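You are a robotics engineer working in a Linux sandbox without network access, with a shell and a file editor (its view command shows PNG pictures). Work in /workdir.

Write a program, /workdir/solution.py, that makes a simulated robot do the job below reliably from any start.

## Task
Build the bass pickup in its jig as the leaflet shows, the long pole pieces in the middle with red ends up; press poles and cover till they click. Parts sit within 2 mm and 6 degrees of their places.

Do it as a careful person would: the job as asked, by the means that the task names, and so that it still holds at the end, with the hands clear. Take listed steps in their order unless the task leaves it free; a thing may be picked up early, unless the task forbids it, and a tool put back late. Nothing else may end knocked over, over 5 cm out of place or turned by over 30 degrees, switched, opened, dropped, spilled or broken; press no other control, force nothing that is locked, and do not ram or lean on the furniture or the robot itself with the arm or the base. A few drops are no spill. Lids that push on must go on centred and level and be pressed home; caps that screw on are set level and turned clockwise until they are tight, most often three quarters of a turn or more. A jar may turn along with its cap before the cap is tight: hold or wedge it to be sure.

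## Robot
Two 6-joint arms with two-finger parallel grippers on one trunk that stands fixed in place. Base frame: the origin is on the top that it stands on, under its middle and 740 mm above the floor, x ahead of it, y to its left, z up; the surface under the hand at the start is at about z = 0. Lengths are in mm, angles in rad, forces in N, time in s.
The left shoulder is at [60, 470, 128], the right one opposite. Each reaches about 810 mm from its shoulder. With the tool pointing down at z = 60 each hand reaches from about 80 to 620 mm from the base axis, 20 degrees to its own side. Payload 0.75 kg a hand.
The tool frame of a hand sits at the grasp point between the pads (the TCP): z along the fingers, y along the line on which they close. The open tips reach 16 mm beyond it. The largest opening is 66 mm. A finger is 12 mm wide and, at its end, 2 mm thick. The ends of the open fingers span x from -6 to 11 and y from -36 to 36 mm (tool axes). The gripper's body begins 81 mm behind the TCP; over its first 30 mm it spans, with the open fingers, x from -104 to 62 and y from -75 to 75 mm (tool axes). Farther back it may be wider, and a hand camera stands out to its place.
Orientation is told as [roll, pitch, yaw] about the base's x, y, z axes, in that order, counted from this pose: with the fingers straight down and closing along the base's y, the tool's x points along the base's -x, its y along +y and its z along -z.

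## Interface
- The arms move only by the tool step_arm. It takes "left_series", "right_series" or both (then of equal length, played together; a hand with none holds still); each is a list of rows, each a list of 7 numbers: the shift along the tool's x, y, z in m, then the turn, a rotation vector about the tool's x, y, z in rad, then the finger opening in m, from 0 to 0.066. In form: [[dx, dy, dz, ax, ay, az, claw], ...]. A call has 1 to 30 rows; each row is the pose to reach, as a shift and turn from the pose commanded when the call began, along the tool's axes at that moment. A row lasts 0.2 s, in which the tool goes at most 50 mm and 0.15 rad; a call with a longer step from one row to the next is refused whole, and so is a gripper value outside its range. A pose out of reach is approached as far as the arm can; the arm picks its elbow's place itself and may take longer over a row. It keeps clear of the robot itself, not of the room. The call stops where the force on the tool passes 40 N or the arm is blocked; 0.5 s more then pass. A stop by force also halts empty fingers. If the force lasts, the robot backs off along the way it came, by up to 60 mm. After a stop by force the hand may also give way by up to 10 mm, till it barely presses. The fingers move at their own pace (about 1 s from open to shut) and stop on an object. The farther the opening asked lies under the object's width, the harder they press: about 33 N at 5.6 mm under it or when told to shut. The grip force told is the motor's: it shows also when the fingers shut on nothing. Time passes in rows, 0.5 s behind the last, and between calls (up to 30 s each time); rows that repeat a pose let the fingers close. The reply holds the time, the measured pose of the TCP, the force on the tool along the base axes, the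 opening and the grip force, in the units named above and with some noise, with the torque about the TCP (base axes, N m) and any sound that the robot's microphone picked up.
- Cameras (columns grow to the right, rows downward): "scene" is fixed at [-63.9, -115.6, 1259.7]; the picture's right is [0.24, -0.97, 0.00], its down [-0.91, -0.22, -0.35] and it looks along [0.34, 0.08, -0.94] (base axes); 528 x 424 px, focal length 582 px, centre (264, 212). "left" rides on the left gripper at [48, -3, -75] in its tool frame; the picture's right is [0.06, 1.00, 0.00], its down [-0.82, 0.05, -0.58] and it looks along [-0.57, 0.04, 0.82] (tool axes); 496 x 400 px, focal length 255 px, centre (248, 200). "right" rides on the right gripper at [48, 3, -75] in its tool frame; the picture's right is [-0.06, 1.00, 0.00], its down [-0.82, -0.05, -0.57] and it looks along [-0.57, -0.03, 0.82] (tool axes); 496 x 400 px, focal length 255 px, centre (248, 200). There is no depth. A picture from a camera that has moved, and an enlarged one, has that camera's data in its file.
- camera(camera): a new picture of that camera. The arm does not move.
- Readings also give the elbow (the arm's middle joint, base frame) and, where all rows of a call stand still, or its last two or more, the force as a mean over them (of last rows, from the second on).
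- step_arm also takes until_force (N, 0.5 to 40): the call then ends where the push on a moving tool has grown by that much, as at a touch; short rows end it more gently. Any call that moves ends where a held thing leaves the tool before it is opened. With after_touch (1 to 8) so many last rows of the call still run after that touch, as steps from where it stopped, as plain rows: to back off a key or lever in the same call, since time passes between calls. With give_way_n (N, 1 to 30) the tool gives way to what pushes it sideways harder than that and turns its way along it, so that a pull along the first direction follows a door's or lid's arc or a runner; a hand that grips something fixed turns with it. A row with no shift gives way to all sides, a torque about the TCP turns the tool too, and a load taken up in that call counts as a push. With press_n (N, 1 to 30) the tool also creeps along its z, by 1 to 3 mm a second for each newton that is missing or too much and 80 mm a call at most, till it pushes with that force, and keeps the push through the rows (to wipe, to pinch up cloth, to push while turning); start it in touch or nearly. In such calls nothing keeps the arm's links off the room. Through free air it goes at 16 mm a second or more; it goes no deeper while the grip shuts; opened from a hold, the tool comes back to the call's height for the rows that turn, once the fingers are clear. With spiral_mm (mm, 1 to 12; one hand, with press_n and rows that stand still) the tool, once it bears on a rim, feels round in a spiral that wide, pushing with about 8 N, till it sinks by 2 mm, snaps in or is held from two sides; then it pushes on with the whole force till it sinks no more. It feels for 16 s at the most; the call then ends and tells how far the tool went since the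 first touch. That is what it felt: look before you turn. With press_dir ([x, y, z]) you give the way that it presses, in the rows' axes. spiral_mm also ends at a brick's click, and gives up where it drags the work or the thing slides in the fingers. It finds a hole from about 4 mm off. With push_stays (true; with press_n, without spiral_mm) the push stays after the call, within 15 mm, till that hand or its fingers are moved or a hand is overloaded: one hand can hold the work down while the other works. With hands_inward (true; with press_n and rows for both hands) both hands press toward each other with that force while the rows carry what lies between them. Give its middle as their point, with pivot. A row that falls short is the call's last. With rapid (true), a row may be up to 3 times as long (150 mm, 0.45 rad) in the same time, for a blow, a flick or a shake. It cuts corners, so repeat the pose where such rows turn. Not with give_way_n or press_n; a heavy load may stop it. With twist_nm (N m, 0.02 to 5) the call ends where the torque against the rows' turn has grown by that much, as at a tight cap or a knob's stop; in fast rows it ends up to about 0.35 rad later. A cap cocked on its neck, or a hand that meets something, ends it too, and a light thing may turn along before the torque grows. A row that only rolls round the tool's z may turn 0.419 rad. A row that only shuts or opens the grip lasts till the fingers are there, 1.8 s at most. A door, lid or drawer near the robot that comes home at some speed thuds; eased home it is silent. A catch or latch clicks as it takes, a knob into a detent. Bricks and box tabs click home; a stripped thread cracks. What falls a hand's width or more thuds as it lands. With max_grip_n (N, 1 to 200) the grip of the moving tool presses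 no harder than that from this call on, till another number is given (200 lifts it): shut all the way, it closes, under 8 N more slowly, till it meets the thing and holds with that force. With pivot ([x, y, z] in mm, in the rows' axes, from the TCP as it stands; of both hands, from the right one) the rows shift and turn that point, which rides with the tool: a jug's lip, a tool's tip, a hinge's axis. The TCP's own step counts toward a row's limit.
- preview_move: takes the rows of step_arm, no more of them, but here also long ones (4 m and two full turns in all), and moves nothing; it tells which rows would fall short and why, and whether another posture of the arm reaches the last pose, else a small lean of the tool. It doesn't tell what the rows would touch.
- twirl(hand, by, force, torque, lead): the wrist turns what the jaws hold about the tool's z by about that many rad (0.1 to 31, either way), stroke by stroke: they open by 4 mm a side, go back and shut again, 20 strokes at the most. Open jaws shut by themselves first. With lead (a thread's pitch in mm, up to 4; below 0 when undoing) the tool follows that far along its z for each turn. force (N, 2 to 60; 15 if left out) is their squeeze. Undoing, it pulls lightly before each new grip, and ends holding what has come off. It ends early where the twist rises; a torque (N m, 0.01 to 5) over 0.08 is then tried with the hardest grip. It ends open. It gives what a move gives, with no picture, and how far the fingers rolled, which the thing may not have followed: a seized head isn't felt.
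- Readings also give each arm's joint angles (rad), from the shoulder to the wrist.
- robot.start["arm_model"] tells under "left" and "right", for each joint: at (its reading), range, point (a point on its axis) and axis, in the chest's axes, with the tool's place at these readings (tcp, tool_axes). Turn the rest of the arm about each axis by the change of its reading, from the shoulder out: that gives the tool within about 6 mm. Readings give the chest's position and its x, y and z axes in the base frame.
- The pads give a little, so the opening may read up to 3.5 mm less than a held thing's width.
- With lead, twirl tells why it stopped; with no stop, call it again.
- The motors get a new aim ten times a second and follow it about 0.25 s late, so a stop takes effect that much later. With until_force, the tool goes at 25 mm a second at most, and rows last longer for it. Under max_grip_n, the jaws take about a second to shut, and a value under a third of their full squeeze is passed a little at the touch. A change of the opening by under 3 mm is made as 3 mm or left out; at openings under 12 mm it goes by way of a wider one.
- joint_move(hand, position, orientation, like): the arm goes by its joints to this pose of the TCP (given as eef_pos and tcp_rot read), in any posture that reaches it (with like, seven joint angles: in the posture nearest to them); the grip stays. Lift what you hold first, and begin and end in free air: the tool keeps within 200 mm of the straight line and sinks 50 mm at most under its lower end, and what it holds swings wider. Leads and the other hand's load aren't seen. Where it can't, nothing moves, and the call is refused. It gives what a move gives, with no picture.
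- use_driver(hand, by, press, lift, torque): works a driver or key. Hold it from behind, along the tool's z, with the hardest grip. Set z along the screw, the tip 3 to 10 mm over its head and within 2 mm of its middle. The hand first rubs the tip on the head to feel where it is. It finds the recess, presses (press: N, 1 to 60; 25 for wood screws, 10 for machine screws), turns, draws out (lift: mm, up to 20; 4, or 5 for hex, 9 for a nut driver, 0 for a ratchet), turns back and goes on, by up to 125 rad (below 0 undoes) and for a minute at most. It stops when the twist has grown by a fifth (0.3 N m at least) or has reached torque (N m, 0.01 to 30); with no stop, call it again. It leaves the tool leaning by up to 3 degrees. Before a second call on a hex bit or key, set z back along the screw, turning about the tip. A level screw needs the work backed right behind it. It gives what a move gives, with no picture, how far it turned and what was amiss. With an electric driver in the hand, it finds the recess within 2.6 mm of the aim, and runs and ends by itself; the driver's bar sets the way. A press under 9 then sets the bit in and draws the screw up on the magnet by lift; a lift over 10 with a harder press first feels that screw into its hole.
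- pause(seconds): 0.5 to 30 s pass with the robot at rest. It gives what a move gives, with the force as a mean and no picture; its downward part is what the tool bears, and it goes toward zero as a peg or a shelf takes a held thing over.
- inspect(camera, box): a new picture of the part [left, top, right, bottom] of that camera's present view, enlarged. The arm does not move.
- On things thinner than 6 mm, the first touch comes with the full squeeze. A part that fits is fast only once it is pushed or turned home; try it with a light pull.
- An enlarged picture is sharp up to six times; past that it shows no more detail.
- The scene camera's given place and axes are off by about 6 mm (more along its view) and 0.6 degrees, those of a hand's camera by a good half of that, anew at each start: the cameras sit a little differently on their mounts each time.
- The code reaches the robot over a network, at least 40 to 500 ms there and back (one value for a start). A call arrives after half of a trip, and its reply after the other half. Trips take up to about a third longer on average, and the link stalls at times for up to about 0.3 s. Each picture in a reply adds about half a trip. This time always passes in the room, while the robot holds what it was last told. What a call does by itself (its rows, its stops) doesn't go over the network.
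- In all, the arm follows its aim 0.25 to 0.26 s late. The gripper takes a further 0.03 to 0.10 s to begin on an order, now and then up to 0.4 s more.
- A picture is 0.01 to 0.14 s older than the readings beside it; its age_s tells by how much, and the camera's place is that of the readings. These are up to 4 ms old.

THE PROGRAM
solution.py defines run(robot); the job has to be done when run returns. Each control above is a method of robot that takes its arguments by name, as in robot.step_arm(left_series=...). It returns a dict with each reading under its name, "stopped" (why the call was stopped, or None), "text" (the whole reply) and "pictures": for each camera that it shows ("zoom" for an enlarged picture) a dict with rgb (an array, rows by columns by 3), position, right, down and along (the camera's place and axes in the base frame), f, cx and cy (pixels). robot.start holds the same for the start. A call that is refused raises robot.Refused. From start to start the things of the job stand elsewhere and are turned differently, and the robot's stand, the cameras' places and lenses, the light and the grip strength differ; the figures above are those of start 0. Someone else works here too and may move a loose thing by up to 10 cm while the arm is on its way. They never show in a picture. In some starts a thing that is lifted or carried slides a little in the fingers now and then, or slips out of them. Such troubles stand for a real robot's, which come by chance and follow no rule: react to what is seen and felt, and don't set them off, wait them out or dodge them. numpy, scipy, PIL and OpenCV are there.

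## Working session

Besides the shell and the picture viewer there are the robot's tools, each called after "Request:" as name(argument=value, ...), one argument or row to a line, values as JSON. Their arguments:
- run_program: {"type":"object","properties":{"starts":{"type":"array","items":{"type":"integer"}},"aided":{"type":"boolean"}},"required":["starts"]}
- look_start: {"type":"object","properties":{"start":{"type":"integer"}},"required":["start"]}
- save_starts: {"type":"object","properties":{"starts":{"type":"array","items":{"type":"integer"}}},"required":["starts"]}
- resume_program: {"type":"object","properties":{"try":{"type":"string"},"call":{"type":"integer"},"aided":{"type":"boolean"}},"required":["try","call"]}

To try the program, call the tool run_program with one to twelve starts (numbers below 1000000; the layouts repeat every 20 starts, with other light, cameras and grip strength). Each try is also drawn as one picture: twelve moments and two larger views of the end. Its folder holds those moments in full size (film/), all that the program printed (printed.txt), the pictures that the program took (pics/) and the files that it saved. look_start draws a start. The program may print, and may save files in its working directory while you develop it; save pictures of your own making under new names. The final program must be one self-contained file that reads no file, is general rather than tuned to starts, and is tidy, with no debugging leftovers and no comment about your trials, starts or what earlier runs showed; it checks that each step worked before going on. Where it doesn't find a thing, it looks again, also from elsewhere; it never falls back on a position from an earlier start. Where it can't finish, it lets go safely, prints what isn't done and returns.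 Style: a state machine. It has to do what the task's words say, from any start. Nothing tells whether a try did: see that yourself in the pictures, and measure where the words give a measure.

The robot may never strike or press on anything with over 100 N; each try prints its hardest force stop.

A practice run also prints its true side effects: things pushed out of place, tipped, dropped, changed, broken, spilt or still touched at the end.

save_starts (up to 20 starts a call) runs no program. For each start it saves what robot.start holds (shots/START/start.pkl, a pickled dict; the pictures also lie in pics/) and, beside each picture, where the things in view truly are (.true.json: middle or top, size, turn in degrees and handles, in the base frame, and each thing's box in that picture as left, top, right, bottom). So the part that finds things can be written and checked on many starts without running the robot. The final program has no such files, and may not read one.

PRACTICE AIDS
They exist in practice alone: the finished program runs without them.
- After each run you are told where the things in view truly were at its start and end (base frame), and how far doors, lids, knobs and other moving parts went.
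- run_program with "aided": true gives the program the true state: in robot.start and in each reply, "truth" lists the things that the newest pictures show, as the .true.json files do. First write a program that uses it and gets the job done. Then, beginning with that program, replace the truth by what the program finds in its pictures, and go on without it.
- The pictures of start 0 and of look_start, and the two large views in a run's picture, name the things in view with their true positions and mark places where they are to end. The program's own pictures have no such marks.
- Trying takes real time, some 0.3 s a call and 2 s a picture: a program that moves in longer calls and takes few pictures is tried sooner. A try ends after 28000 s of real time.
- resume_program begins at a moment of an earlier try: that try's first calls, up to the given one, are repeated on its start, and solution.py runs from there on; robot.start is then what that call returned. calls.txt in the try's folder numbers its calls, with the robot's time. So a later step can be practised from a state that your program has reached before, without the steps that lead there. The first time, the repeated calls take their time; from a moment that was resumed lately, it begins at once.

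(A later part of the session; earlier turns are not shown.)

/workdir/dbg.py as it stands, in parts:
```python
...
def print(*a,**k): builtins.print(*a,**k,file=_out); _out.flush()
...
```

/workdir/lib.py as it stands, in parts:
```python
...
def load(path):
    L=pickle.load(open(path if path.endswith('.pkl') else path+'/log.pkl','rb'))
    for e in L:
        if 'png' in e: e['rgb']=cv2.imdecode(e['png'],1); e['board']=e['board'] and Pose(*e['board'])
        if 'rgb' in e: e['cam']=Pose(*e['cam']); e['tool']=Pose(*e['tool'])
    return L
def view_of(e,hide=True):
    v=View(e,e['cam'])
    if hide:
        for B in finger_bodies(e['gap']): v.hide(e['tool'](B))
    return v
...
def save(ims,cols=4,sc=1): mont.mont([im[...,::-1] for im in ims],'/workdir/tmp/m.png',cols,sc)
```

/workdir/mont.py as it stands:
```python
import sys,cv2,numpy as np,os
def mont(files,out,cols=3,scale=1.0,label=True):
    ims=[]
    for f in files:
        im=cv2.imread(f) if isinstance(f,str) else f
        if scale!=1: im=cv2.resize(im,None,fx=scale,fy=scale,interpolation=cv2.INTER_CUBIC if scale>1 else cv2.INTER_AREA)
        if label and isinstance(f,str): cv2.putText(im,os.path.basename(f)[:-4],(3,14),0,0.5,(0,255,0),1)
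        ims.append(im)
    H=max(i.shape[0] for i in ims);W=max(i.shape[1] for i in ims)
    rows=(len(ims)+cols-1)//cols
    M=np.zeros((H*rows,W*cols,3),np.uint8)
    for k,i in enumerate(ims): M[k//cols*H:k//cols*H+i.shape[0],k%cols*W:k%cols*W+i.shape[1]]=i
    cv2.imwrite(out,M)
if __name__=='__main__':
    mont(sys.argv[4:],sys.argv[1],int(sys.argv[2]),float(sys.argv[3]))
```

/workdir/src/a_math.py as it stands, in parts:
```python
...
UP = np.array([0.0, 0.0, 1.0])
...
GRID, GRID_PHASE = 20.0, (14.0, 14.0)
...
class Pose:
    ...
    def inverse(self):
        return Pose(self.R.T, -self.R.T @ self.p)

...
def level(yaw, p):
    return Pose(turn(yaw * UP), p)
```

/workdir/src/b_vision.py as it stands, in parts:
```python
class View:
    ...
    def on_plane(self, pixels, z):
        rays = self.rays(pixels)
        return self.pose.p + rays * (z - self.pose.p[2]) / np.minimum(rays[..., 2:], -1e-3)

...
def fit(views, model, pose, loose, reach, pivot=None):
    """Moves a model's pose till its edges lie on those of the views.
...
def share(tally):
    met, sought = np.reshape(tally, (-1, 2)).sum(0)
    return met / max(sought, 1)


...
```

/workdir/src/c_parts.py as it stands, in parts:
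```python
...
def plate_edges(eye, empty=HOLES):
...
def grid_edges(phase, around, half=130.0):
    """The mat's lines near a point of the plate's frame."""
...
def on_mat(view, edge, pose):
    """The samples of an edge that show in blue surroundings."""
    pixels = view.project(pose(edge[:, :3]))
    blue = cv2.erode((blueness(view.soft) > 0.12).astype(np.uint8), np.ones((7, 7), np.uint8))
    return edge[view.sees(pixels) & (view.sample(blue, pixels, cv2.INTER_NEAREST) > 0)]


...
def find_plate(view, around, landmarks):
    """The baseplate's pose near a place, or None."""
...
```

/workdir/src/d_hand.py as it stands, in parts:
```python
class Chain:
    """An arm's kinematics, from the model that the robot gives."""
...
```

Request:
run_program(
  starts=[0,2,5,10,12,14,17,18],
  aided=true,
)

```text
start 0: the program ran to its end; ended at 64 s after 60 calls; force stops 0; side effects: none; picture: runs/016_start0/film.png
truly, at the start (base frame, mm): pickup coil middle [393.0, -140.0, 18.0], turned -3.0 degrees; pickup coil middle [486.0, -223.0, 18.0], turned -98.0 degrees; short pole piece middle [380.0, 165.0, 23.0], turned -90.0 degrees; long pole piece middle [425.0, 165.0, 25.0], turned -90.0 degrees; long pole piece middle [335.0, 165.0, 25.0], turned -90.0 degrees; short pole piece middle [380.0, 81.0, 23.0], turned -90.0 degrees; short pole piece middle [425.0, 81.0, 23.0], turned -90.0 degrees; long pole piece middle [380.0, 123.0, 25.0], turned -90.0 degrees; long pole piece middle [425.0, 123.0, 25.0], turned -90.0 degrees; short pole piece middle [335.0, 123.0, 23.0], turned -90.0 degrees; pickup cover middle [211.0, -132.0, 18.0], turned -89.0 degrees; pickup baseplate middle [345.0, -50.0, 29.0], turned -90.0 degrees; pickup project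 board middle [365.0, -50.0, 16.0], turned -90.0 degrees; pickup leaflet middle [636.0, -56.0, 133.0], turned -88.0 degrees; tour t-shirt middle [364.0, 436.0, 35.0], its own corners (two of the hem, then the upper outer ends) [[388.0, 376.0, 1.0], [341.0, 427.0, 1.0], [375.0, 542.0, 1.0], [403.0, 460.0, 1.0]], the middle of its top edge [386.0, 452.0, 77.0], 17% lying open
truly, at the end (base frame, mm): pickup coil middle [393.0, -140.0, 18.0], turned -3.0 degrees; pickup coil middle [486.0, -223.0, 18.0], turned -98.0 degrees; short pole piece middle [380.0, 81.0, 23.0], turned -90.0 degrees; short pole piece middle [425.0, 81.0, 23.0], turned -90.0 degrees; pickup cover middle [211.0, -132.0, 18.0], turned -89.0 degrees; tour t-shirt middle [364.0, 436.0, 35.0], its own corners (two of the hem, then the upper outer ends) [[388.0, 376.0, 1.0], [341.0, 427.0, 1.0], [375.0, 542.0, 1.0], [403.0, 460.0, 1.0]], the middle of its top edge [386.0, 452.0, 77.0], 17% lying open; pickup baseplate middle [345.0, -50.0, 29.0], turned -90.0 degrees; pickup project board middle [365.0, -50.0, 16.0], turned -90.0 degrees; orange patch plug middle [328.0, -489.0, 7.0], turned 11.0 degrees; orange patch plug middle [292.0, -489.0, 7.0], turned 172.0 degrees; red patch plug middle [253.0, -489.0, 7.0], turned 8.0 degrees; red patch plug middle [217.0, -489.0, 7.0], turned 155.0 degrees; pickup leaflet middle [636.0, -56.0, 133.0], turned -88.0 degrees; orange patch lead middle [310.0, -600.0, 3.0]

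start 2: the program ran to its end; ended at 32 s after 32 calls; force stops 0; side effects: none; picture: runs/016_start2/film.png
truly, at the start (base frame, mm): pickup coil middle [426.0, -265.0, 18.0], turned 57.0 degrees; pickup coil middle [522.0, -209.0, 6.0], turned 91.0 degrees; short pole piece middle [380.0, 165.0, 23.0], turned -90.0 degrees; long pole piece middle [425.0, 165.0, 25.0], turned -90.0 degrees; long pole piece middle [335.0, 165.0, 25.0], turned -90.0 degrees; short pole piece middle [380.0, 81.0, 23.0], turned -90.0 degrees; short pole piece middle [425.0, 81.0, 23.0], turned -90.0 degrees; long pole piece middle [380.0, 123.0, 25.0], turned -90.0 degrees; long pole piece middle [425.0, 123.0, 25.0], turned -90.0 degrees; short pole piece middle [335.0, 123.0, 23.0], turned -90.0 degrees; pickup cover middle [227.0, -237.0, 22.0], turned 59.0 degrees; pickup baseplate middle [345.0, -50.0, 29.0], turned -90.0 degrees; pickup project board middle [365.0, -50.0, 16.0], turned -90.0 degrees; pickup leaflet middle [640.0, -34.0, 133.0], turned -90.0 degrees; tour t-shirt middle [364.0, 436.0, 35.0], its own corners (two of the hem, then the upper outer ends) [[388.0, 376.0, 1.0], [341.0, 427.0, 1.0], [375.0, 542.0, 1.0], [403.0, 461.0, 1.0]], the middle of its top edge [386.0, 452.0, 77.0], 17% lying open
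truly, at the end (base frame, mm): pickup coil middle [426.0, -265.0, 18.0], turned 57.0 degrees; pickup coil middle [522.0, -209.0, 6.0], turned 91.0 degrees; short pole piece middle [380.0, 165.0, 23.0], turned -90.0 degrees; long pole piece middle [335.0, 165.0, 25.0], turned -90.0 degrees; short pole piece middle [380.0, 81.0, 23.0], turned -90.0 degrees; short pole piece middle [425.0, 81.0, 23.0], turned -90.0 degrees; long pole piece middle [380.0, 123.0, 25.0], turned -90.0 degrees; long pole piece middle [425.0, 123.0, 25.0], turned -90.0 degrees; short pole piece middle [335.0, 123.0, 23.0], turned -90.0 degrees; pickup cover middle [227.0, -237.0, 22.0], turned 59.0 degrees; pickup project board middle [365.0, -50.0, 16.0], turned -90.0 degrees; pickup baseplate middle [345.0, -50.0, 29.0], turned -90.0 degrees; tour t-shirt middle [364.0, 436.0, 35.0], its own corners (two of the hem, then the upper outer ends) [[388.0, 376.0, 1.0], [341.0, 427.0, 1.0], [375.0, 542.0, 1.0], [403.0, 461.0, 1.0]], the middle of its top edge [386.0, 452.0, 77.0], 17% lying open; orange patch plug middle [292.0, -489.0, 7.0], turned 172.0 degrees; orange patch plug middle [328.0, -489.0, 7.0], turned 11.0 degrees; pickup leaflet middle [640.0, -34.0, 133.0], turned -90.0 degrees

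start 5: the program ran to its end; ended at 23 s after 16 calls; force stops 0; side effects: none; picture: runs/016_start5/film.png
truly, at the start (base frame, mm): pickup coil middle [452.0, 27.0, 18.0], turned 11.0 degrees; pickup coil middle [468.0, -190.0, 18.0], turned 105.0 degrees; short pole piece middle [380.0, 215.0, 23.0], turned -90.0 degrees; long pole piece middle [425.0, 215.0, 25.0], turned -90.0 degrees; long pole piece middle [335.0, 215.0, 25.0], turned -90.0 degrees; short pole piece middle [380.0, 131.0, 23.0], turned -90.0 degrees; short pole piece middle [425.0, 131.0, 23.0], turned -90.0 degrees; long pole piece middle [380.0, 173.0, 25.0], turned -90.0 degrees; long pole piece middle [425.0, 173.0, 25.0], turned -90.0 degrees; short pole piece middle [335.0, 173.0, 23.0], turned -90.0 degrees; pickup cover middle [205.0, -116.0, 18.0], turned 111.0 degrees; pickup baseplate middle [345.0, 0.0, 29.0], turned -90.0 degrees; pickup project board middle [365.0, 0.0, 16.0], turned -90.0 degrees; tour t-shirt middle [364.0, 486.0, 35.0], its own corners (two of the hem, then the upper outer ends) [[388.0, 426.0, 1.0], [341.0, 477.0, 1.0], [375.0, 592.0, 1.0], [403.0, 510.0, 1.0]], the middle of its top edge [386.0, 502.0, 77.0], 17% lying open; pickup leaflet middle [636.0, -20.0, 133.0], turned -90.0 degrees; orange patch plug middle [328.0, -439.0, 7.0], turned 11.0 degrees
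truly, at the end (base frame, mm): pickup coil middle [452.0, 27.0, 18.0], turned 11.0 degrees; pickup coil middle [468.0, -190.0, 18.0], turned 105.0 degrees; short pole piece middle [380.0, 215.0, 23.0], turned -90.0 degrees; long pole piece middle [425.0, 215.0, 25.0], turned -90.0 degrees; long pole piece middle [335.0, 215.0, 25.0], turned -90.0 degrees; short pole piece middle [380.0, 131.0, 23.0], turned -90.0 degrees; short pole piece middle [425.0, 131.0, 23.0], turned -90.0 degrees; long pole piece middle [380.0, 173.0, 25.0], turned -90.0 degrees; long pole piece middle [425.0, 173.0, 25.0], turned -90.0 degrees; short pole piece middle [335.0, 173.0, 23.0], turned -90.0 degrees; pickup cover middle [205.0, -116.0, 18.0], turned 111.0 degrees; pickup baseplate middle [345.0, 0.0, 29.0], turned -90.0 degrees; pickup project board middle [365.0, 0.0, 16.0], turned -90.0 degrees; tour t-shirt middle [364.0, 486.0, 35.0], its own corners (two of the hem, then the upper outer ends) [[388.0, 426.0, 1.0], [341.0, 477.0, 1.0], [375.0, 592.0, 1.0], [403.0, 510.0, 1.0]], the middle of its top edge [386.0, 502.0, 77.0], 17% lying open; orange patch plug middle [328.0, -439.0, 7.0], turned 11.0 degrees; orange patch plug middle [292.0, -439.0, 7.0], turned 172.0 degrees

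start 10: the program ran to its end; ended at 58 s after 60 calls; force stops 0; side effects: none; picture: runs/016_start10/film.png
truly, at the start (base frame, mm): pickup coil middle [487.0, -133.0, 18.0], turned 127.0 degrees; pickup coil middle [468.0, 90.0, 18.0], turned 100.0 degrees; short pole piece middle [380.0, 165.0, 23.0], turned -90.0 degrees; long pole piece middle [425.0, 165.0, 25.0], turned -90.0 degrees; long pole piece middle [335.0, 165.0, 25.0], turned -90.0 degrees; short pole piece middle [380.0, 81.0, 23.0], turned -90.0 degrees; short pole piece middle [425.0, 81.0, 23.0], turned -90.0 degrees; long pole piece middle [380.0, 123.0, 25.0], turned -90.0 degrees; long pole piece middle [425.0, 123.0, 25.0], turned -90.0 degrees; short pole piece middle [335.0, 123.0, 23.0], turned -90.0 degrees; pickup cover middle [228.0, -174.0, 22.0], turned -169.0 degrees; pickup baseplate middle [345.0, -50.0, 29.0], turned -90.0 degrees; pickup project board middle [365.0, -50.0, 16.0], turned -90.0 degrees; pickup leaflet middle [635.0, -50.0, 133.0], turned -90.0 degrees; tour t-shirt middle [364.0, 436.0, 35.0], its own corners (two of the hem, then the upper outer ends) [[388.0, 376.0, 1.0], [341.0, 427.0, 1.0], [375.0, 542.0, 1.0], [403.0, 460.0, 1.0]], the middle of its top edge [386.0, 452.0, 77.0], 17% lying open; orange patch plug middle [328.0, -489.0, 7.0], turned 11.0 degrees
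truly, at the end (base frame, mm): pickup coil middle [487.0, -133.0, 18.0], turned 127.0 degrees; pickup coil middle [468.0, 90.0, 18.0], turned 100.0 degrees; short pole piece middle [380.0, 165.0, 23.0], turned -90.0 degrees; long pole piece middle [425.0, 165.0, 25.0], turned -90.0 degrees; long pole piece middle [335.0, 165.0, 25.0], turned -90.0 degrees; short pole piece middle [380.0, 81.0, 23.0], turned -90.0 degrees; short pole piece middle [425.0, 81.0, 23.0], turned -90.0 degrees; short pole piece middle [335.0, 123.0, 23.0], turned -90.0 degrees; pickup cover middle [228.0, -174.0, 22.0], turned -169.0 degrees; pickup baseplate middle [345.0, -50.0, 29.0], turned -90.0 degrees; pickup project board middle [365.0, -50.0, 16.0], turned -90.0 degrees; orange patch plug middle [328.0, -489.0, 7.0], turned 11.0 degrees; orange patch plug middle [292.0, -489.0, 7.0], turned 172.0 degrees; red patch plug middle [253.0, -489.0, 7.0], turned 8.0 degrees; red patch plug middle [217.0, -489.0, 7.0], turned 155.0 degrees; pickup leaflet middle [635.0, -50.0, 133.0], turned -90.0 degrees

start 12: the program ran to its end; ended at 71 s after 59 calls; force stops 0; side effects: none; picture: runs/016_start12/film.png
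truly, at the start (base frame, mm): pickup coil middle [465.0, -248.0, 18.0], turned 59.0 degrees; pickup coil middle [465.0, -101.0, 18.0], turned 96.0 degrees; short pole piece middle [380.0, 165.0, 23.0], turned -90.0 degrees; long pole piece middle [425.0, 165.0, 25.0], turned -90.0 degrees; long pole piece middle [335.0, 165.0, 25.0], turned -90.0 degrees; short pole piece middle [380.0, 81.0, 23.0], turned -90.0 degrees; short pole piece middle [425.0, 81.0, 23.0], turned -90.0 degrees; long pole piece middle [380.0, 123.0, 25.0], turned -90.0 degrees; long pole piece middle [425.0, 123.0, 25.0], turned -90.0 degrees; short pole piece middle [335.0, 123.0, 23.0], turned -90.0 degrees; pickup cover middle [195.0, -214.0, 16.0], turned -84.0 degrees; pickup baseplate middle [345.0, -50.0, 29.0], turned -90.0 degrees; pickup project board middle [365.0, -50.0, 16.0], turned -90.0 degrees; tour t-shirt middle [364.0, 436.0, 35.0], its own corners (two of the hem, then the upper outer ends) [[388.0, 376.0, 1.0], [341.0, 427.0, 1.0], [375.0, 542.0, 1.0], [403.0, 460.0, 1.0]], the middle of its top edge [386.0, 452.0, 77.0], 17% lying open; pickup leaflet middle [625.0, -59.0, 133.0], turned -91.0 degrees; orange patch plug middle [328.0, -489.0, 7.0], turned 11.0 degrees
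truly, at the end (base frame, mm): pickup coil middle [465.0, -248.0, 18.0], turned 59.0 degrees; pickup coil middle [465.0, -101.0, 18.0], turned 96.0 degrees; short pole piece middle [380.0, 165.0, 23.0], turned -90.0 degrees; long pole piece middle [425.0, 165.0, 25.0], turned -90.0 degrees; long pole piece middle [335.0, 165.0, 25.0], turned -90.0 degrees; short pole piece middle [380.0, 81.0, 23.0], turned -90.0 degrees; short pole piece middle [425.0, 81.0, 23.0], turned -90.0 degrees; long pole piece middle [380.0, 123.0, 25.0], turned -90.0 degrees; long pole piece middle [425.0, 123.0, 25.0], turned -90.0 degrees; short pole piece middle [335.0, 123.0, 23.0], turned -90.0 degrees; pickup cover middle [195.0, -214.0, 16.0], turned -84.0 degrees; pickup baseplate middle [345.0, -50.0, 29.0], turned -90.0 degrees; pickup project board middle [365.0, -50.0, 16.0], turned -90.0 degrees; orange patch plug middle [328.0, -489.0, 7.0], turned 11.0 degrees; orange patch plug middle [292.0, -489.0, 7.0], turned 172.0 degrees; pickup leaflet middle [625.0, -59.0, 133.0], turned -91.0 degrees

start 14: the program ran to its end; ended at 18 s after 16 calls; force stops 0; side effects: none; picture: runs/016_start14/film.png
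truly, at the start (base frame, mm): pickup coil middle [483.0, 96.0, 18.0], turned 126.0 degrees; pickup coil middle [489.0, -98.0, 18.0], turned -48.0 degrees; short pole piece middle [380.0, 165.0, 23.0], turned -90.0 degrees; long pole piece middle [425.0, 165.0, 25.0], turned -90.0 degrees; long pole piece middle [335.0, 165.0, 25.0], turned -90.0 degrees; short pole piece middle [380.0, 81.0, 23.0], turned -90.0 degrees; short pole piece middle [425.0, 81.0, 23.0], turned -90.0 degrees; long pole piece middle [380.0, 123.0, 25.0], turned -90.0 degrees; long pole piece middle [425.0, 123.0, 25.0], turned -90.0 degrees; short pole piece middle [335.0, 123.0, 23.0], turned -90.0 degrees; pickup cover middle [261.0, -304.0, 22.0], turned -102.0 degrees; pickup baseplate middle [345.0, -50.0, 29.0], turned -90.0 degrees; pickup project board middle [365.0, -50.0, 16.0], turned -90.0 degrees; pickup leaflet middle [635.0, -50.0, 133.0], turned -90.0 degrees; tour t-shirt middle [364.0, 436.0, 35.0], its own corners (two of the hem, then the upper outer ends) [[388.0, 376.0, 1.0], [341.0, 427.0, 1.0], [375.0, 542.0, 1.0], [403.0, 460.0, 1.0]], the middle of its top edge [386.0, 452.0, 77.0], 17% lying open
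truly, at the end (base frame, mm): pickup coil middle [483.0, 96.0, 18.0], turned 126.0 degrees; pickup coil middle [489.0, -98.0, 18.0], turned -48.0 degrees; short pole piece middle [380.0, 165.0, 23.0], turned -90.0 degrees; long pole piece middle [425.0, 165.0, 25.0], turned -90.0 degrees; long pole piece middle [335.0, 165.0, 25.0], turned -90.0 degrees; short pole piece middle [380.0, 81.0, 23.0], turned -90.0 degrees; short pole piece middle [425.0, 81.0, 23.0], turned -90.0 degrees; long pole piece middle [380.0, 123.0, 25.0], turned -90.0 degrees; long pole piece middle [425.0, 123.0, 25.0], turned -90.0 degrees; short pole piece middle [335.0, 123.0, 23.0], turned -90.0 degrees; pickup cover middle [261.0, -304.0, 22.0], turned -102.0 degrees; pickup baseplate middle [345.0, -50.0, 29.0], turned -90.0 degrees; pickup project board middle [365.0, -50.0, 16.0], turned -90.0 degrees; tour t-shirt middle [364.0, 436.0, 35.0], its own corners (two of the hem, then the upper outer ends) [[388.0, 376.0, 1.0], [341.0, 427.0, 1.0], [375.0, 542.0, 1.0], [403.0, 460.0, 1.0]], the middle of its top edge [386.0, 452.0, 77.0], 17% lying open; pickup leaflet middle [635.0, -50.0, 133.0], turned -90.0 degrees; orange patch plug middle [328.0, -489.0, 7.0], turned 11.0 degrees

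start 17: the program ran to its end; ended at 38 s after 32 calls; force stops 0; side effects: none; picture: runs/016_start17/film.png
truly, at the start (base frame, mm): pickup coil middle [471.0, -142.0, 18.0], turned -133.0 degrees; pickup coil middle [448.0, -261.0, 18.0], turned 12.0 degrees; short pole piece middle [380.0, 165.0, 23.0], turned -90.0 degrees; long pole piece middle [425.0, 165.0, 25.0], turned -90.0 degrees; long pole piece middle [335.0, 165.0, 25.0], turned -90.0 degrees; short pole piece middle [380.0, 81.0, 23.0], turned -90.0 degrees; short pole piece middle [425.0, 81.0, 23.0], turned -90.0 degrees; long pole piece middle [380.0, 123.0, 25.0], turned -90.0 degrees; long pole piece middle [459.0, 93.0, 17.0], turned -18.0 degrees; short pole piece middle [335.0, 123.0, 23.0], turned -90.0 degrees; pickup cover middle [205.0, -245.0, 17.0], turned 88.0 degrees; pickup baseplate middle [345.0, -50.0, 29.0], turned -90.0 degrees; pickup project board middle [365.0, -50.0, 16.0], turned -90.0 degrees; tour t-shirt middle [364.0, 436.0, 35.0], its own corners (two of the hem, then the upper outer ends) [[388.0, 376.0, 1.0], [341.0, 427.0, 1.0], [375.0, 542.0, 1.0], [403.0, 460.0, 1.0]], the middle of its top edge [386.0, 452.0, 77.0], 17% lying open; pickup leaflet middle [641.0, -78.0, 133.0], turned -89.0 degrees
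truly, at the end (base frame, mm): pickup coil middle [471.0, -142.0, 18.0], turned -133.0 degrees; pickup coil middle [448.0, -261.0, 18.0], turned 12.0 degrees; short pole piece middle [380.0, 165.0, 23.0], turned -90.0 degrees; long pole piece middle [425.0, 165.0, 25.0], turned -90.0 degrees; long pole piece middle [335.0, 165.0, 25.0], turned -90.0 degrees; short pole piece middle [380.0, 81.0, 23.0], turned -90.0 degrees; short pole piece middle [425.0, 81.0, 23.0], turned -90.0 degrees; long pole piece middle [380.0, 123.0, 25.0], turned -90.0 degrees; long pole piece middle [459.0, 93.0, 17.0], turned -18.0 degrees; short pole piece middle [335.0, 123.0, 23.0], turned -90.0 degrees; pickup cover middle [205.0, -245.0, 17.0], turned 88.0 degrees; pickup project board middle [365.0, -50.0, 16.0], turned -90.0 degrees; pickup baseplate middle [345.0, -50.0, 29.0], turned -90.0 degrees; pickup leaflet middle [641.0, -78.0, 133.0], turned -89.0 degrees; orange patch plug middle [292.0, -489.0, 7.0], turned 172.0 degrees; orange patch plug middle [328.0, -489.0, 7.0], turned 11.0 degrees

start 18: the program ran to its end; ended at 20 s after 16 calls; force stops 0; side effects: none; picture: runs/016_start18/film.png
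truly, at the start (base frame, mm): pickup coil middle [432.0, -126.0, 18.0], turned -110.0 degrees; pickup coil middle [358.0, -309.0, 18.0], turned -153.0 degrees; short pole piece middle [330.0, 115.0, 23.0], turned -90.0 degrees; long pole piece middle [375.0, 115.0, 25.0], turned -90.0 degrees; long pole piece middle [285.0, 115.0, 25.0], turned -90.0 degrees; short pole piece middle [330.0, 31.0, 23.0], turned -90.0 degrees; short pole piece middle [375.0, 31.0, 23.0], turned -90.0 degrees; long pole piece middle [330.0, 73.0, 25.0], turned -90.0 degrees; long pole piece middle [375.0, 73.0, 25.0], turned -90.0 degrees; short pole piece middle [285.0, 73.0, 23.0], turned -90.0 degrees; pickup cover middle [235.0, -367.0, 20.0], turned -88.0 degrees; pickup baseplate middle [295.0, -100.0, 29.0], turned -90.0 degrees; pickup project board middle [315.0, -100.0, 16.0], turned -90.0 degrees; pickup leaflet middle [588.0, -174.0, 133.0], turned -91.0 degrees; tour t-shirt middle [314.0, 386.0, 35.0], its own corners (two of the hem, then the upper outer ends) [[338.0, 326.0, 1.0], [291.0, 377.0, 1.0], [325.0, 492.0, 1.0], [353.0, 410.0, 1.0]], the middle of its top edge [336.0, 402.0, 77.0], 17% lying open
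truly, at the end (base frame, mm): pickup coil middle [432.0, -126.0, 18.0], turned -110.0 degrees; pickup coil middle [358.0, -309.0, 18.0], turned -153.0 degrees; short pole piece middle [330.0, 115.0, 23.0], turned -90.0 degrees; long pole piece middle [375.0, 115.0, 25.0], turned -90.0 degrees; long pole piece middle [285.0, 115.0, 25.0], turned -90.0 degrees; short pole piece middle [330.0, 31.0, 23.0], turned -90.0 degrees; short pole piece middle [375.0, 31.0, 23.0], turned -90.0 degrees; long pole piece middle [330.0, 73.0, 25.0], turned -90.0 degrees; long pole piece middle [375.0, 73.0, 25.0], turned -90.0 degrees; short pole piece middle [285.0, 73.0, 23.0], turned -90.0 degrees; pickup cover middle [235.0, -367.0, 20.0], turned -88.0 degrees; pickup baseplate middle [295.0, -100.0, 29.0], turned -90.0 degrees; pickup project board middle [315.0, -100.0, 16.0], turned -90.0 degrees; tour t-shirt middle [314.0, 386.0, 35.0], its own corners (two of the hem, then the upper outer ends) [[338.0, 326.0, 1.0], [291.0, 377.0, 1.0], [325.0, 492.0, 1.0], [353.0, 410.0, 1.0]], the middle of its top edge [336.0, 402.0, 77.0], 17% lying open; orange patch plug middle [278.0, -539.0, 7.0], turned 11.0 degrees; orange patch plug middle [242.0, -539.0, 7.0], turned 172.0 degrees
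```

```bash
cd /workdir && for s in 0 2 5 10 12 14 17 18; do echo == $s; cut -c1-170 runs/016_start$s/dbg.txt | head -12; done; python3 - <<'E'
from lib import *
ims=[]
for s in (5,14,18,2):
    L=load('runs/016_start%d'%s); ims+=[e['rgb'] for e in L[:2]]
    if s==2: pass
save(ims,4,.8)
E
```

```text
== 0
 fix right [10.3  -6.24 -5.5 ] #3 t6
 fix left [10.88  7.38 -5.52] #11 t26
board [346.04 -51.8    0.  ] 0.3630184939488339 [ 6.56  2.08 -5.42] [array([0.03, 0.1 , 0.18, 0.04, 0.1 , 0.02]), array([0.13, 0.1 , 0.1 , 0.11, 0.11, 0.11])]
True True True True 
== 2
 fix right [ 17.93 -11.07  -2.98] #3 t7
 fix right [6.17 9.35 3.91] #6 t12
 fix left [11.38 18.57 -3.22] #11 t23
 no fix [[4, 132], [0, 122], [126, 441]] #12 t25
 no fix [[0, 126], [0, 122], [90, 465]] #13 t27
 no fix [[0, 131], [0, 123], [114, 483]] #14 t28
 no fix [[0, 79], [0, 85], [101, 395]] #15 t30
 no fix [[0, 45], [0, 24], [33, 261]] #16 t31
TROUBLE the mat can't be made out [''] #16 t31
== 5
 fix right [ 11.56 -13.14 -14.15] #3 t7
 no fix [[5, 132], [0, 124], [88, 713]] #4 t11
 no fix [[0, 123], [0, 120], [58, 536]] #5 t14
 no fix [[33, 132], [0, 123], [50, 331]] #6 t16
 no fix [[0, 76], [0, 76], [176, 487]] #7 t19
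 no fix [[0, 62], [0, 56], [71, 768]] #8 t21
TROUBLE the mat can't be made out [''] #8 t21
== 10
 fix right [ 7.93  7.78 -0.97] #3 t6
 fix right [-5.08  1.32 -2.36] #6 t12
 fix right [-6.54 -5.51  1.23] #7 t14
 fix right [-5.47 -7.4   1.29] #8 t16
 fix left [  8.97  10.86 -11.45] #11 t24
 no fix [[6, 126], [15, 124], [467, 508]] #12 t27
 no fix [[23, 122], [15, 125], [168, 507]] #13 t29
 fix left [-4.46  7.94 -9.25] #14 t30
 fix left [ 1.01  4.62 -0.6 ] #15 t32
 fix left [-0.71  4.69 -1.59] #16 t34
board [334.69 -52.48   0.  ] -1.8899249956294657 [ 12.84 -20.25   0.98] [array([0.07, 0.84, 1.71, 0.19, 0.95, 0.06]), array([0.2 , 0.59, 0.82, 0.23, 0.4 , 0.16])]
 fix left [ 4.23 -3.24  1.19] #17 t36
== 12
 fix right [17.61 -5.86 -3.05] #3 t7
 fix right [0.4  5.51 1.07] #6 t14
 fix right [-3.16 -3.5  -0.01] #7 t17
 fix right [-3.12 -5.84 -0.15] #8 t19
 fix left [10.12  3.95 -4.62] #11 t28
 fix left [ 2.79 -4.48  0.59] #15 t38
 fix left [ 4.21 -6.41  0.59] #16 t40
board [348.01 -49.36   0.  ] 0.8838572447420677 [-0.88  6.45 25.41] [array([0.09, 0.24, 0.4 , 0.13, 0.24, 0.11]), array([0.05, 0.17, 0.28, 0.02, 0.13, 0.04])]
True True True True 
== 14
 fix right [16.74 -2.49 -3.62] #3 t7
 no fix [[0, 132], [7, 127], [187, 514]] #4 t9
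 no fix [[5, 120], [5, 124], [374, 388]] #5 t11
 no fix [[5, 125], [3, 123], [448, 465]] #6 t13
 no fix [[0, 86], [4, 92], [127, 704]] #7 t15
 no fix [[0, 65], [0, 60], [708, 786]] #8 t17
TROUBLE the mat can't be made out [''] #8 t17
== 17
 fix right [ 15.62 -11.73  -3.93] #3 t7
 fix right [-1.51 -0.19 -4.19] #4 t9
 fix right [-2.26 -1.77 -3.43] #5 t12
 fix right [6.74 8.98 3.79] #6 t14
 fix right [5.66 0.68 0.38] #7 t16
 fix right [ 3.98 -0.68 -1.1 ] #8 t18
 no fix [[8, 132], [17, 123], [274, 636]] #11 t26
 no fix [[1, 132], [9, 124], [69, 384]] #12 t29
 no fix [[0, 132], [3, 123], [116, 338]] #13 t31
 no fix [[5, 126], [13, 123], [264, 275]] #14 t33
 no fix [[5, 83], [14, 95], [316, 352]] #15 t35
 no fix [[0, 51], [0, 41], [185, 367]] #16 t37
== 18
 no fix [[1, 101], [0, 114], [20, 338]] #3 t7
 no fix [[0, 132], [4, 120], [73, 578]] #4 t10
 no fix [[0, 125], [0, 121], [95, 485]] #5 t12
 no fix [[0, 122], [0, 123], [60, 547]] #6 t15
 no fix [[0, 88], [0, 98], [56, 647]] #7 t17
 no fix [[0, 72], [0, 69], [71, 813]] #8 t19
TROUBLE the mat can't be made out [''] #8 t19
```

View /workdir/tmp/m.png

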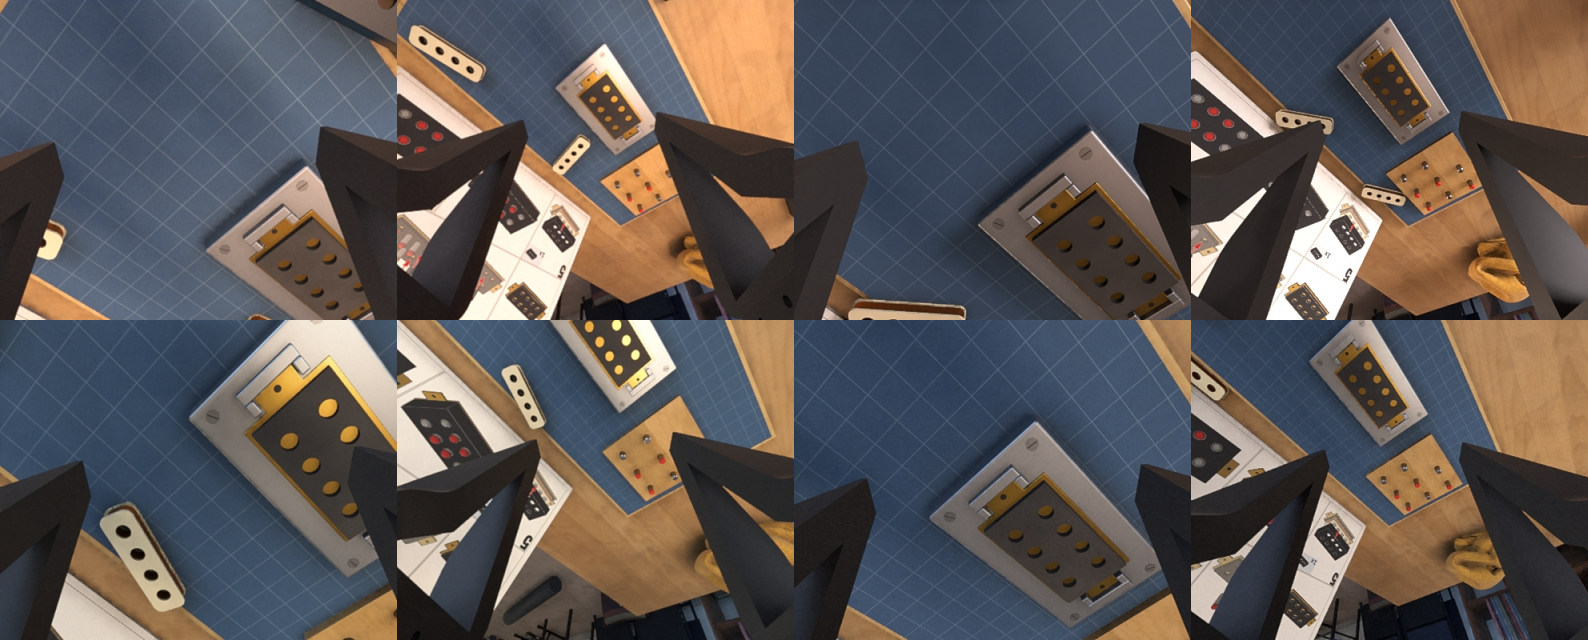

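```bash
cd /workdir && cat > an6.py <<'E'
from lib import *
import sys,json
note=lambda:''
import lib; lib.note=note; lib.print=lambda *a,**k:None
PL={5:(345,0),18:(295,-100),8:(295,-100)}
for s in (2,5,10,14,17,18):
    run='runs/016_start%d'%s; L=load(run); M=pickle.load(open(run+'/moves.pkl','rb')); st=pickle.load(open('shots/%d/start.pkl'%s,'rb'))
    true=level(0,[*PL.get(s,(345,-50)),0]); print('start',s,L[3]['board'].p,np.degrees(L[3]['board'].yaw))
    for i,e in enumerate(L[:16]):
        if e['f']>300: continue
        v=view_of(e); P=find_plate(v,true.p,plate_edges)
        if P is None: print('  ',i,None); continue
        P0=P
        for k in range(2):
            around=P.inverse()(v.on_plane(v.size*[.5,.3],12)); G=on_mat(v,grid_edges(GRID_PHASE,around,(90,150)[k]),P)
            P,t=fit([v],lambda eye:plate_edges(eye)+[(G,'grid')],P,[.08]*3+[4,4,8],3.5,[0,0,30])
        ch=Chain(st,e['side']); m=[x for x in M if x['side']==e['side'] and x['pics']<=i][-1]
        tool=true@P.inverse()@e['tool']; q,ok=ch.inverse(tool,m['q'])
        print('  ',i,e['side'][0],'pred err',(P(30*UP)-(e['board'] or true)(30*UP)).round(0),'tilt %.1f %.1f'%(np.degrees(P0.tilt),np.degrees(P.tilt)),[round(share(x),2) for x in t],'off',np.degrees(q-m['q']).round(1),'q',m['q'].round(1))
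E
python3 an6.py 2>&1 | cut -c1-190
```

```text
start 2 [360.06 -69.42   0.  ] -1.6063898336405313
   1 r pred err [ 14. -20.  -1.] tilt 2.8 4.7 [np.float64(0.92), np.float64(1.0), np.float64(0.93)] off [-0.9 -2.9  4.8  4.2 -4.1 -1.4] q [ 1.   0.6  0.7 -0.   1.9 -0. ]
   2 r pred err [-1. -0.  5.] tilt 0.8 5.4 [np.float64(0.9), np.float64(1.0), np.float64(0.92)] off [-0.9 -3.   4.8  4.2 -4.1 -1.4] q [ 1.   0.6  0.7 -0.   1.9 -0. ]
   3 r pred err [1. 0. 3.] tilt 3.7 0.1 [np.float64(0.96), np.float64(1.0), np.float64(0.96)] off [-0.9 -3.   5.1  4.3 -4.2 -1.3] q [ 1.   0.7  0.6 -0.1  1.9  0. ]
   4 r pred err [2. 2. 3.] tilt 2.6 0.0 [np.float64(0.91), np.float64(1.0), np.float64(0.97)] off [-0.9 -3.7  6.7  4.4 -5.1 -1.2] q [ 1.   0.9  0.6 -0.1  1.9  0. ]
   5 r pred err [ -6. -10.  -4.] tilt 2.5 0.1 [np.float64(0.72), np.float64(1.0), np.float64(0.98)] off [-0.8 -1.8  2.7  4.4 -3.1 -1.3] q [ 1.   0.6  1.1 -0.1  1.7  0. ]
   6 r pred err [-3.  0. -0.] tilt 1.7 0.1 [np.float64(0.96), np.float64(1.0), np.float64(0.96)] off [-1.  -1.8  2.7  4.4 -3.  -1.4] q [ 0.9  0.6  1.1 -0.1  1.7  0. ]
   7 r pred err [-1.  1.  1.] tilt 1.1 0.1 [np.float64(0.97), np.float64(1.0), np.float64(1.0)] off [-1.1 -2.2  3.7  4.4 -3.5 -1.5] q [ 0.7  0.6  0.9 -0.1  1.8  0. ]
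   9 l pred err [-11.   8.   4.] tilt 4.9 2.1 [np.float64(0.6), np.float64(1.0), np.float64(0.86)] off [-0.7  0.4 -0.7  0.5  2.3 -1.3] q [ 1.1  0.5  0.8  0.   1.5 -0. ]
   10 l pred err [-6. 11.  2.] tilt 0.4 3.4 [np.float64(0.61), np.float64(1.0), np.float64(0.88)] off [-0.7  0.6 -0.8  0.6  2.3 -1.4] q [ 1.1  0.5  0.8  0.   1.5 -0. ]
   11 None
   12 None
   13 None
   14 None
   15 None
start 5 [353.77   1.52   0.  ] 1.9980864157695464
   1 r pred err [ 7. -2. -2.] tilt 3.1 2.7 [np.float64(0.94), np.float64(1.0), np.float64(0.89)] off [-1.3 -1.2  2.   2.9 -0.9  0.7] q [ 1.   0.5  0.7 -0.   1.9 -0. ]
   2 r pred err [-2. -4. 10.] tilt 0.6 5.2 [np.float64(0.97), np.float64(1.0), np.float64(0.89)] off [-1.3 -1.3  2.2  2.9 -1.   0.7] q [ 1.   0.5  0.7 -0.   1.9 -0. ]
   3 None
   4 None
   5 None
   6 None
   7 None
start 10 [321.85 -32.24   0.  ] -2.0778989586928995
   1 r pred err [-23.  17.   6.] tilt 8.9 8.1 [np.float64(0.97), np.float64(1.0), np.float64(0.97)] off [ 3.1  2.1 -2.5 -8.4  1.7 -1.8] q [ 1.   0.5  0.8 -0.   1.9 -0. ]
   2 r pred err [-0. -0.  2.] tilt 3.4 3.0 [np.float64(0.95), np.float64(1.0), np.float64(0.97)] off [ 3.1  2.2 -2.7 -8.4  1.8 -1.8] q [ 1.   0.5  0.8 -0.   1.9 -0. ]
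   3 r pred err [-2.  0. -1.] tilt 3.8 0.9 [np.float64(0.97), np.float64(1.0), np.float64(0.94)] off [ 3.1  2.  -2.5 -8.4  1.6 -1.5] q [ 0.9  0.6  0.9  0.1  1.7 -0.1]
   4 r pred err [-2.  0. -1.] tilt 1.0 0.6 [np.float64(0.81), np.float64(0.99), np.float64(0.96)] off [ 2.9  2.2 -3.  -8.3  2.  -1.6] q [ 0.9  0.8  0.8  0.1  1.7 -0.1]
   5 r pred err [ 6. -2.  3.] tilt 1.8 0.7 [np.float64(0.67), np.float64(1.0), np.float64(0.99)] off [ 2.9  1.5 -1.4 -8.2  1.  -1.6] q [ 1.   0.4  1.3  0.1  1.6 -0.1]
   6 r pred err [ 7.  5. -1.] tilt 0.8 0.0 [np.float64(0.94), np.float64(1.0), np.float64(0.96)] off [ 3.1  1.5 -1.6 -8.2  1.2 -1.4] q [ 0.8  0.4  1.3  0.1  1.6 -0.1]
   7 None
   9 l pred err [ 17. -31.   5.] tilt 7.1 3.0 [np.float64(0.61), np.float64(1.0), np.float64(0.93)] off [ 0.5  0.5 -0.2 -2.5  1.1 -1.7] q [ 1.1  0.6  0.7 -0.   1.7 -0. ]
   10 l pred err [-2.  3.  9.] tilt 0.6 4.1 [np.float64(0.61), np.float64(1.0), np.float64(0.93)] off [ 0.5  0.6 -0.4 -2.6  1.2 -1.7] q [ 1.1  0.6  0.7 -0.   1.7 -0. ]
   11 l pred err [  6. -11.  10.] tilt 2.1 0.2 [np.float64(0.67), np.float64(1.0), np.float64(0.94)] off [ 0.6  0.6 -0.5 -2.7  1.4 -1.4] q [1.1 0.9 0.4 0.  1.8 0. ]
   12 l pred err [  6. -11.  11.] tilt 2.5 0.2 [np.float64(0.78), np.float64(0.98), np.float64(0.97)] off [ 0.6  0.7 -0.7 -2.7  1.4 -1.5] q [1.1 1.  0.4 0.  1.7 0. ]
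   13 l pred err [ 4. -8.  9.] tilt 2.1 0.5 [np.float64(0.65), np.float64(0.94), np.float64(0.98)] off [ 0.6  1.  -1.3 -2.8  1.8 -1.5] q [1.1 0.9 0.5 0.  1.9 0. ]
   14 l pred err [-1. -5.  1.] tilt 2.4 0.1 [np.float64(0.84), np.float64(1.0), np.float64(0.92)] off [ 0.6  1.  -1.4 -2.7  1.8 -1.3] q [1.  0.9 0.4 0.  1.9 0. ]
   15 l pred err [ 1. -4.  1.] tilt 1.0 0.3 [np.float64(0.98), np.float64(1.0), np.float64(0.97)] off [ 0.7 -1.3  3.1 -2.7 -0.6 -1.3] q [0.8 1.  0.3 0.  1.9 0. ]
start 14 [348.97 -28.81   0.  ] 0.6290505638319561
   1 r pred err [ 3. 21.  3.] tilt 4.6 3.3 [np.float64(0.96), np.float64(1.0), np.float64(0.93)] off [-0.8  2.  -3.2 -0.4  4.5 -0.7] q [ 1.   0.5  0.7  0.   1.9 -0. ]
   2 r pred err [-1. -0.  4.] tilt 0.9 4.5 [np.float64(0.96), np.float64(1.0), np.float64(0.93)] off [-0.7  1.9 -3.  -0.4  4.3 -0.6] q [ 1.   0.5  0.7  0.   1.9 -0. ]
   3 r pred err [24. 38. 17.] tilt 2.1 0.3 [np.float64(0.93), np.float64(1.0), np.float64(0.95)] off [-1.   1.  -1.2 -0.2  3.5 -0.9] q [ 1.   0.4  1.3  0.   1.4 -0. ]
   4 r pred err [21. 34.  9.] tilt 2.3 0.3 [np.float64(0.95), np.float64(1.0), np.float64(0.96)] off [-0.9  1.  -1.4 -0.4  3.6 -0.8] q [ 1.   0.5  1.3  0.   1.4 -0. ]
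   5 None
   6 None
   7 None
start 17 [358.75 -74.41   0.  ] -0.36725586784740677
   1 r pred err [ 13. -25.  -3.] tilt 3.2 4.7 [np.float64(0.79), np.float64(1.0), np.float64(0.93)] off [-0.1 -3.5  5.5  3.5 -5.2  0.3] q [ 1.   0.5  0.7 -0.   1.9 -0. ]
   2 r pred err [-1. -0.  5.] tilt 1.0 4.9 [np.float64(0.83), np.float64(1.0), np.float64(0.93)] off [-0.1 -3.6  5.6  3.5 -5.3  0.3] q [ 1.   0.5  0.7 -0.   1.9 -0. ]
   3 r pred err [1. 0. 4.] tilt 4.8 0.1 [np.float64(0.85), np.float64(1.0), np.float64(0.95)] off [-0.3 -3.9  6.6  3.8 -5.9  0.4] q [ 1.   0.7  0.7 -0.1  1.9  0. ]
   4 r pred err [2. 2. 3.] tilt 3.0 0.1 [np.float64(0.69), np.float64(0.98), np.float64(0.94)] off [-0.2 -4.4  7.8  3.7 -6.6  0.4] q [ 1.   0.9  0.6 -0.1  1.9  0. ]
   5 r pred err [-7. -9. -4.] tilt 2.3 0.2 [np.float64(0.65), np.float64(1.0), np.float64(1.0)] off [-0.1 -2.4  3.5  3.7 -4.4  0.3] q [ 1.   0.6  1.1 -0.1  1.7  0. ]
   6 r pred err [-6. -1. -0.] tilt 2.5 0.1 [np.float64(0.91), np.float64(1.0), np.float64(0.95)] off [-0.4 -2.5  3.8  3.8 -4.5  0. ] q [ 0.8  0.6  1.1 -0.1  1.7  0. ]
   7 r pred err [-4.  1.  1.] tilt 1.0 0.1 [np.float64(1.0), np.float64(1.0), np.float64(0.99)] off [-0.5 -3.1  5.   3.8 -5.1  0. ] q [ 0.7  0.6  0.9 -0.1  1.8  0. ]
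   9 l pred err [-25.  21.  -0.] tilt 6.2 3.3 [np.float64(0.61), np.float64(1.0), np.float64(0.93)] off [ 1.2  0.2 -0.3 -3.3 -0.2 -0.4] q [ 1.1  0.6  0.8  0.   1.6 -0. ]
   10 l pred err [-10.  16.  -3.] tilt 0.8 3.3 [np.float64(0.62), np.float64(1.0), np.float64(0.91)] off [ 1.2  0.2 -0.4 -3.3 -0.2 -0.5] q [ 1.1  0.6  0.8  0.   1.6 -0. ]
   11 l pred err [ 23. -55.  22.] tilt 3.3 4.0 [np.float64(0.6), np.float64(0.94), np.float64(0.82)] off [ 1.3  0.3 -0.4 -3.3 -0.3 -0.7] q [1.  0.3 1.6 0.1 1.  0. ]
   12 l pred err [ 20. -52.  12.] tilt 3.6 3.9 [np.float64(0.59), np.float64(0.89), np.float64(0.78)] off [ 1.4  0.3 -0.6 -3.4 -0.  -0.6] q [1.  0.4 1.5 0.1 0.9 0. ]
   13 l pred err [ 10. -37.  13.] tilt 3.2 3.8 [np.float64(0.6), np.float64(1.0), np.float64(0.96)] off [ 1.3  0.3 -0.5 -3.2 -0.1 -0.8] q [1.1 0.4 1.3 0.1 1.4 0. ]
   14 l pred err [ 18. -35.   9.] tilt 2.7 3.6 [np.float64(0.52), np.float64(0.97), np.float64(0.91)] off [ 1.4  0.4 -0.7 -3.3  0.2 -0.6] q [0.9 0.4 1.4 0.1 1.3 0. ]
   15 None
start 18 [289.18 -89.12   0.  ] 2.351014198003005
   1 r pred err [-6. 11.  1.] tilt 5.7 2.8 [np.float64(0.69), np.float64(1.0), np.float64(0.91)] off [ 0.4  1.3 -1.9 -2.4  2.1  2.5] q [1.  0.5 0.7 0.  1.9 0. ]
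   2 r pred err [-5. -9.  0.] tilt 3.7 6.7 [np.float64(0.69), np.float64(1.0), np.float64(0.91)] off [ 0.4  1.2 -1.8 -2.3  2.   2.5] q [1.  0.5 0.7 0.  1.9 0. ]
   3 None
   4 None
   5 None
   6 None
   7 None
```

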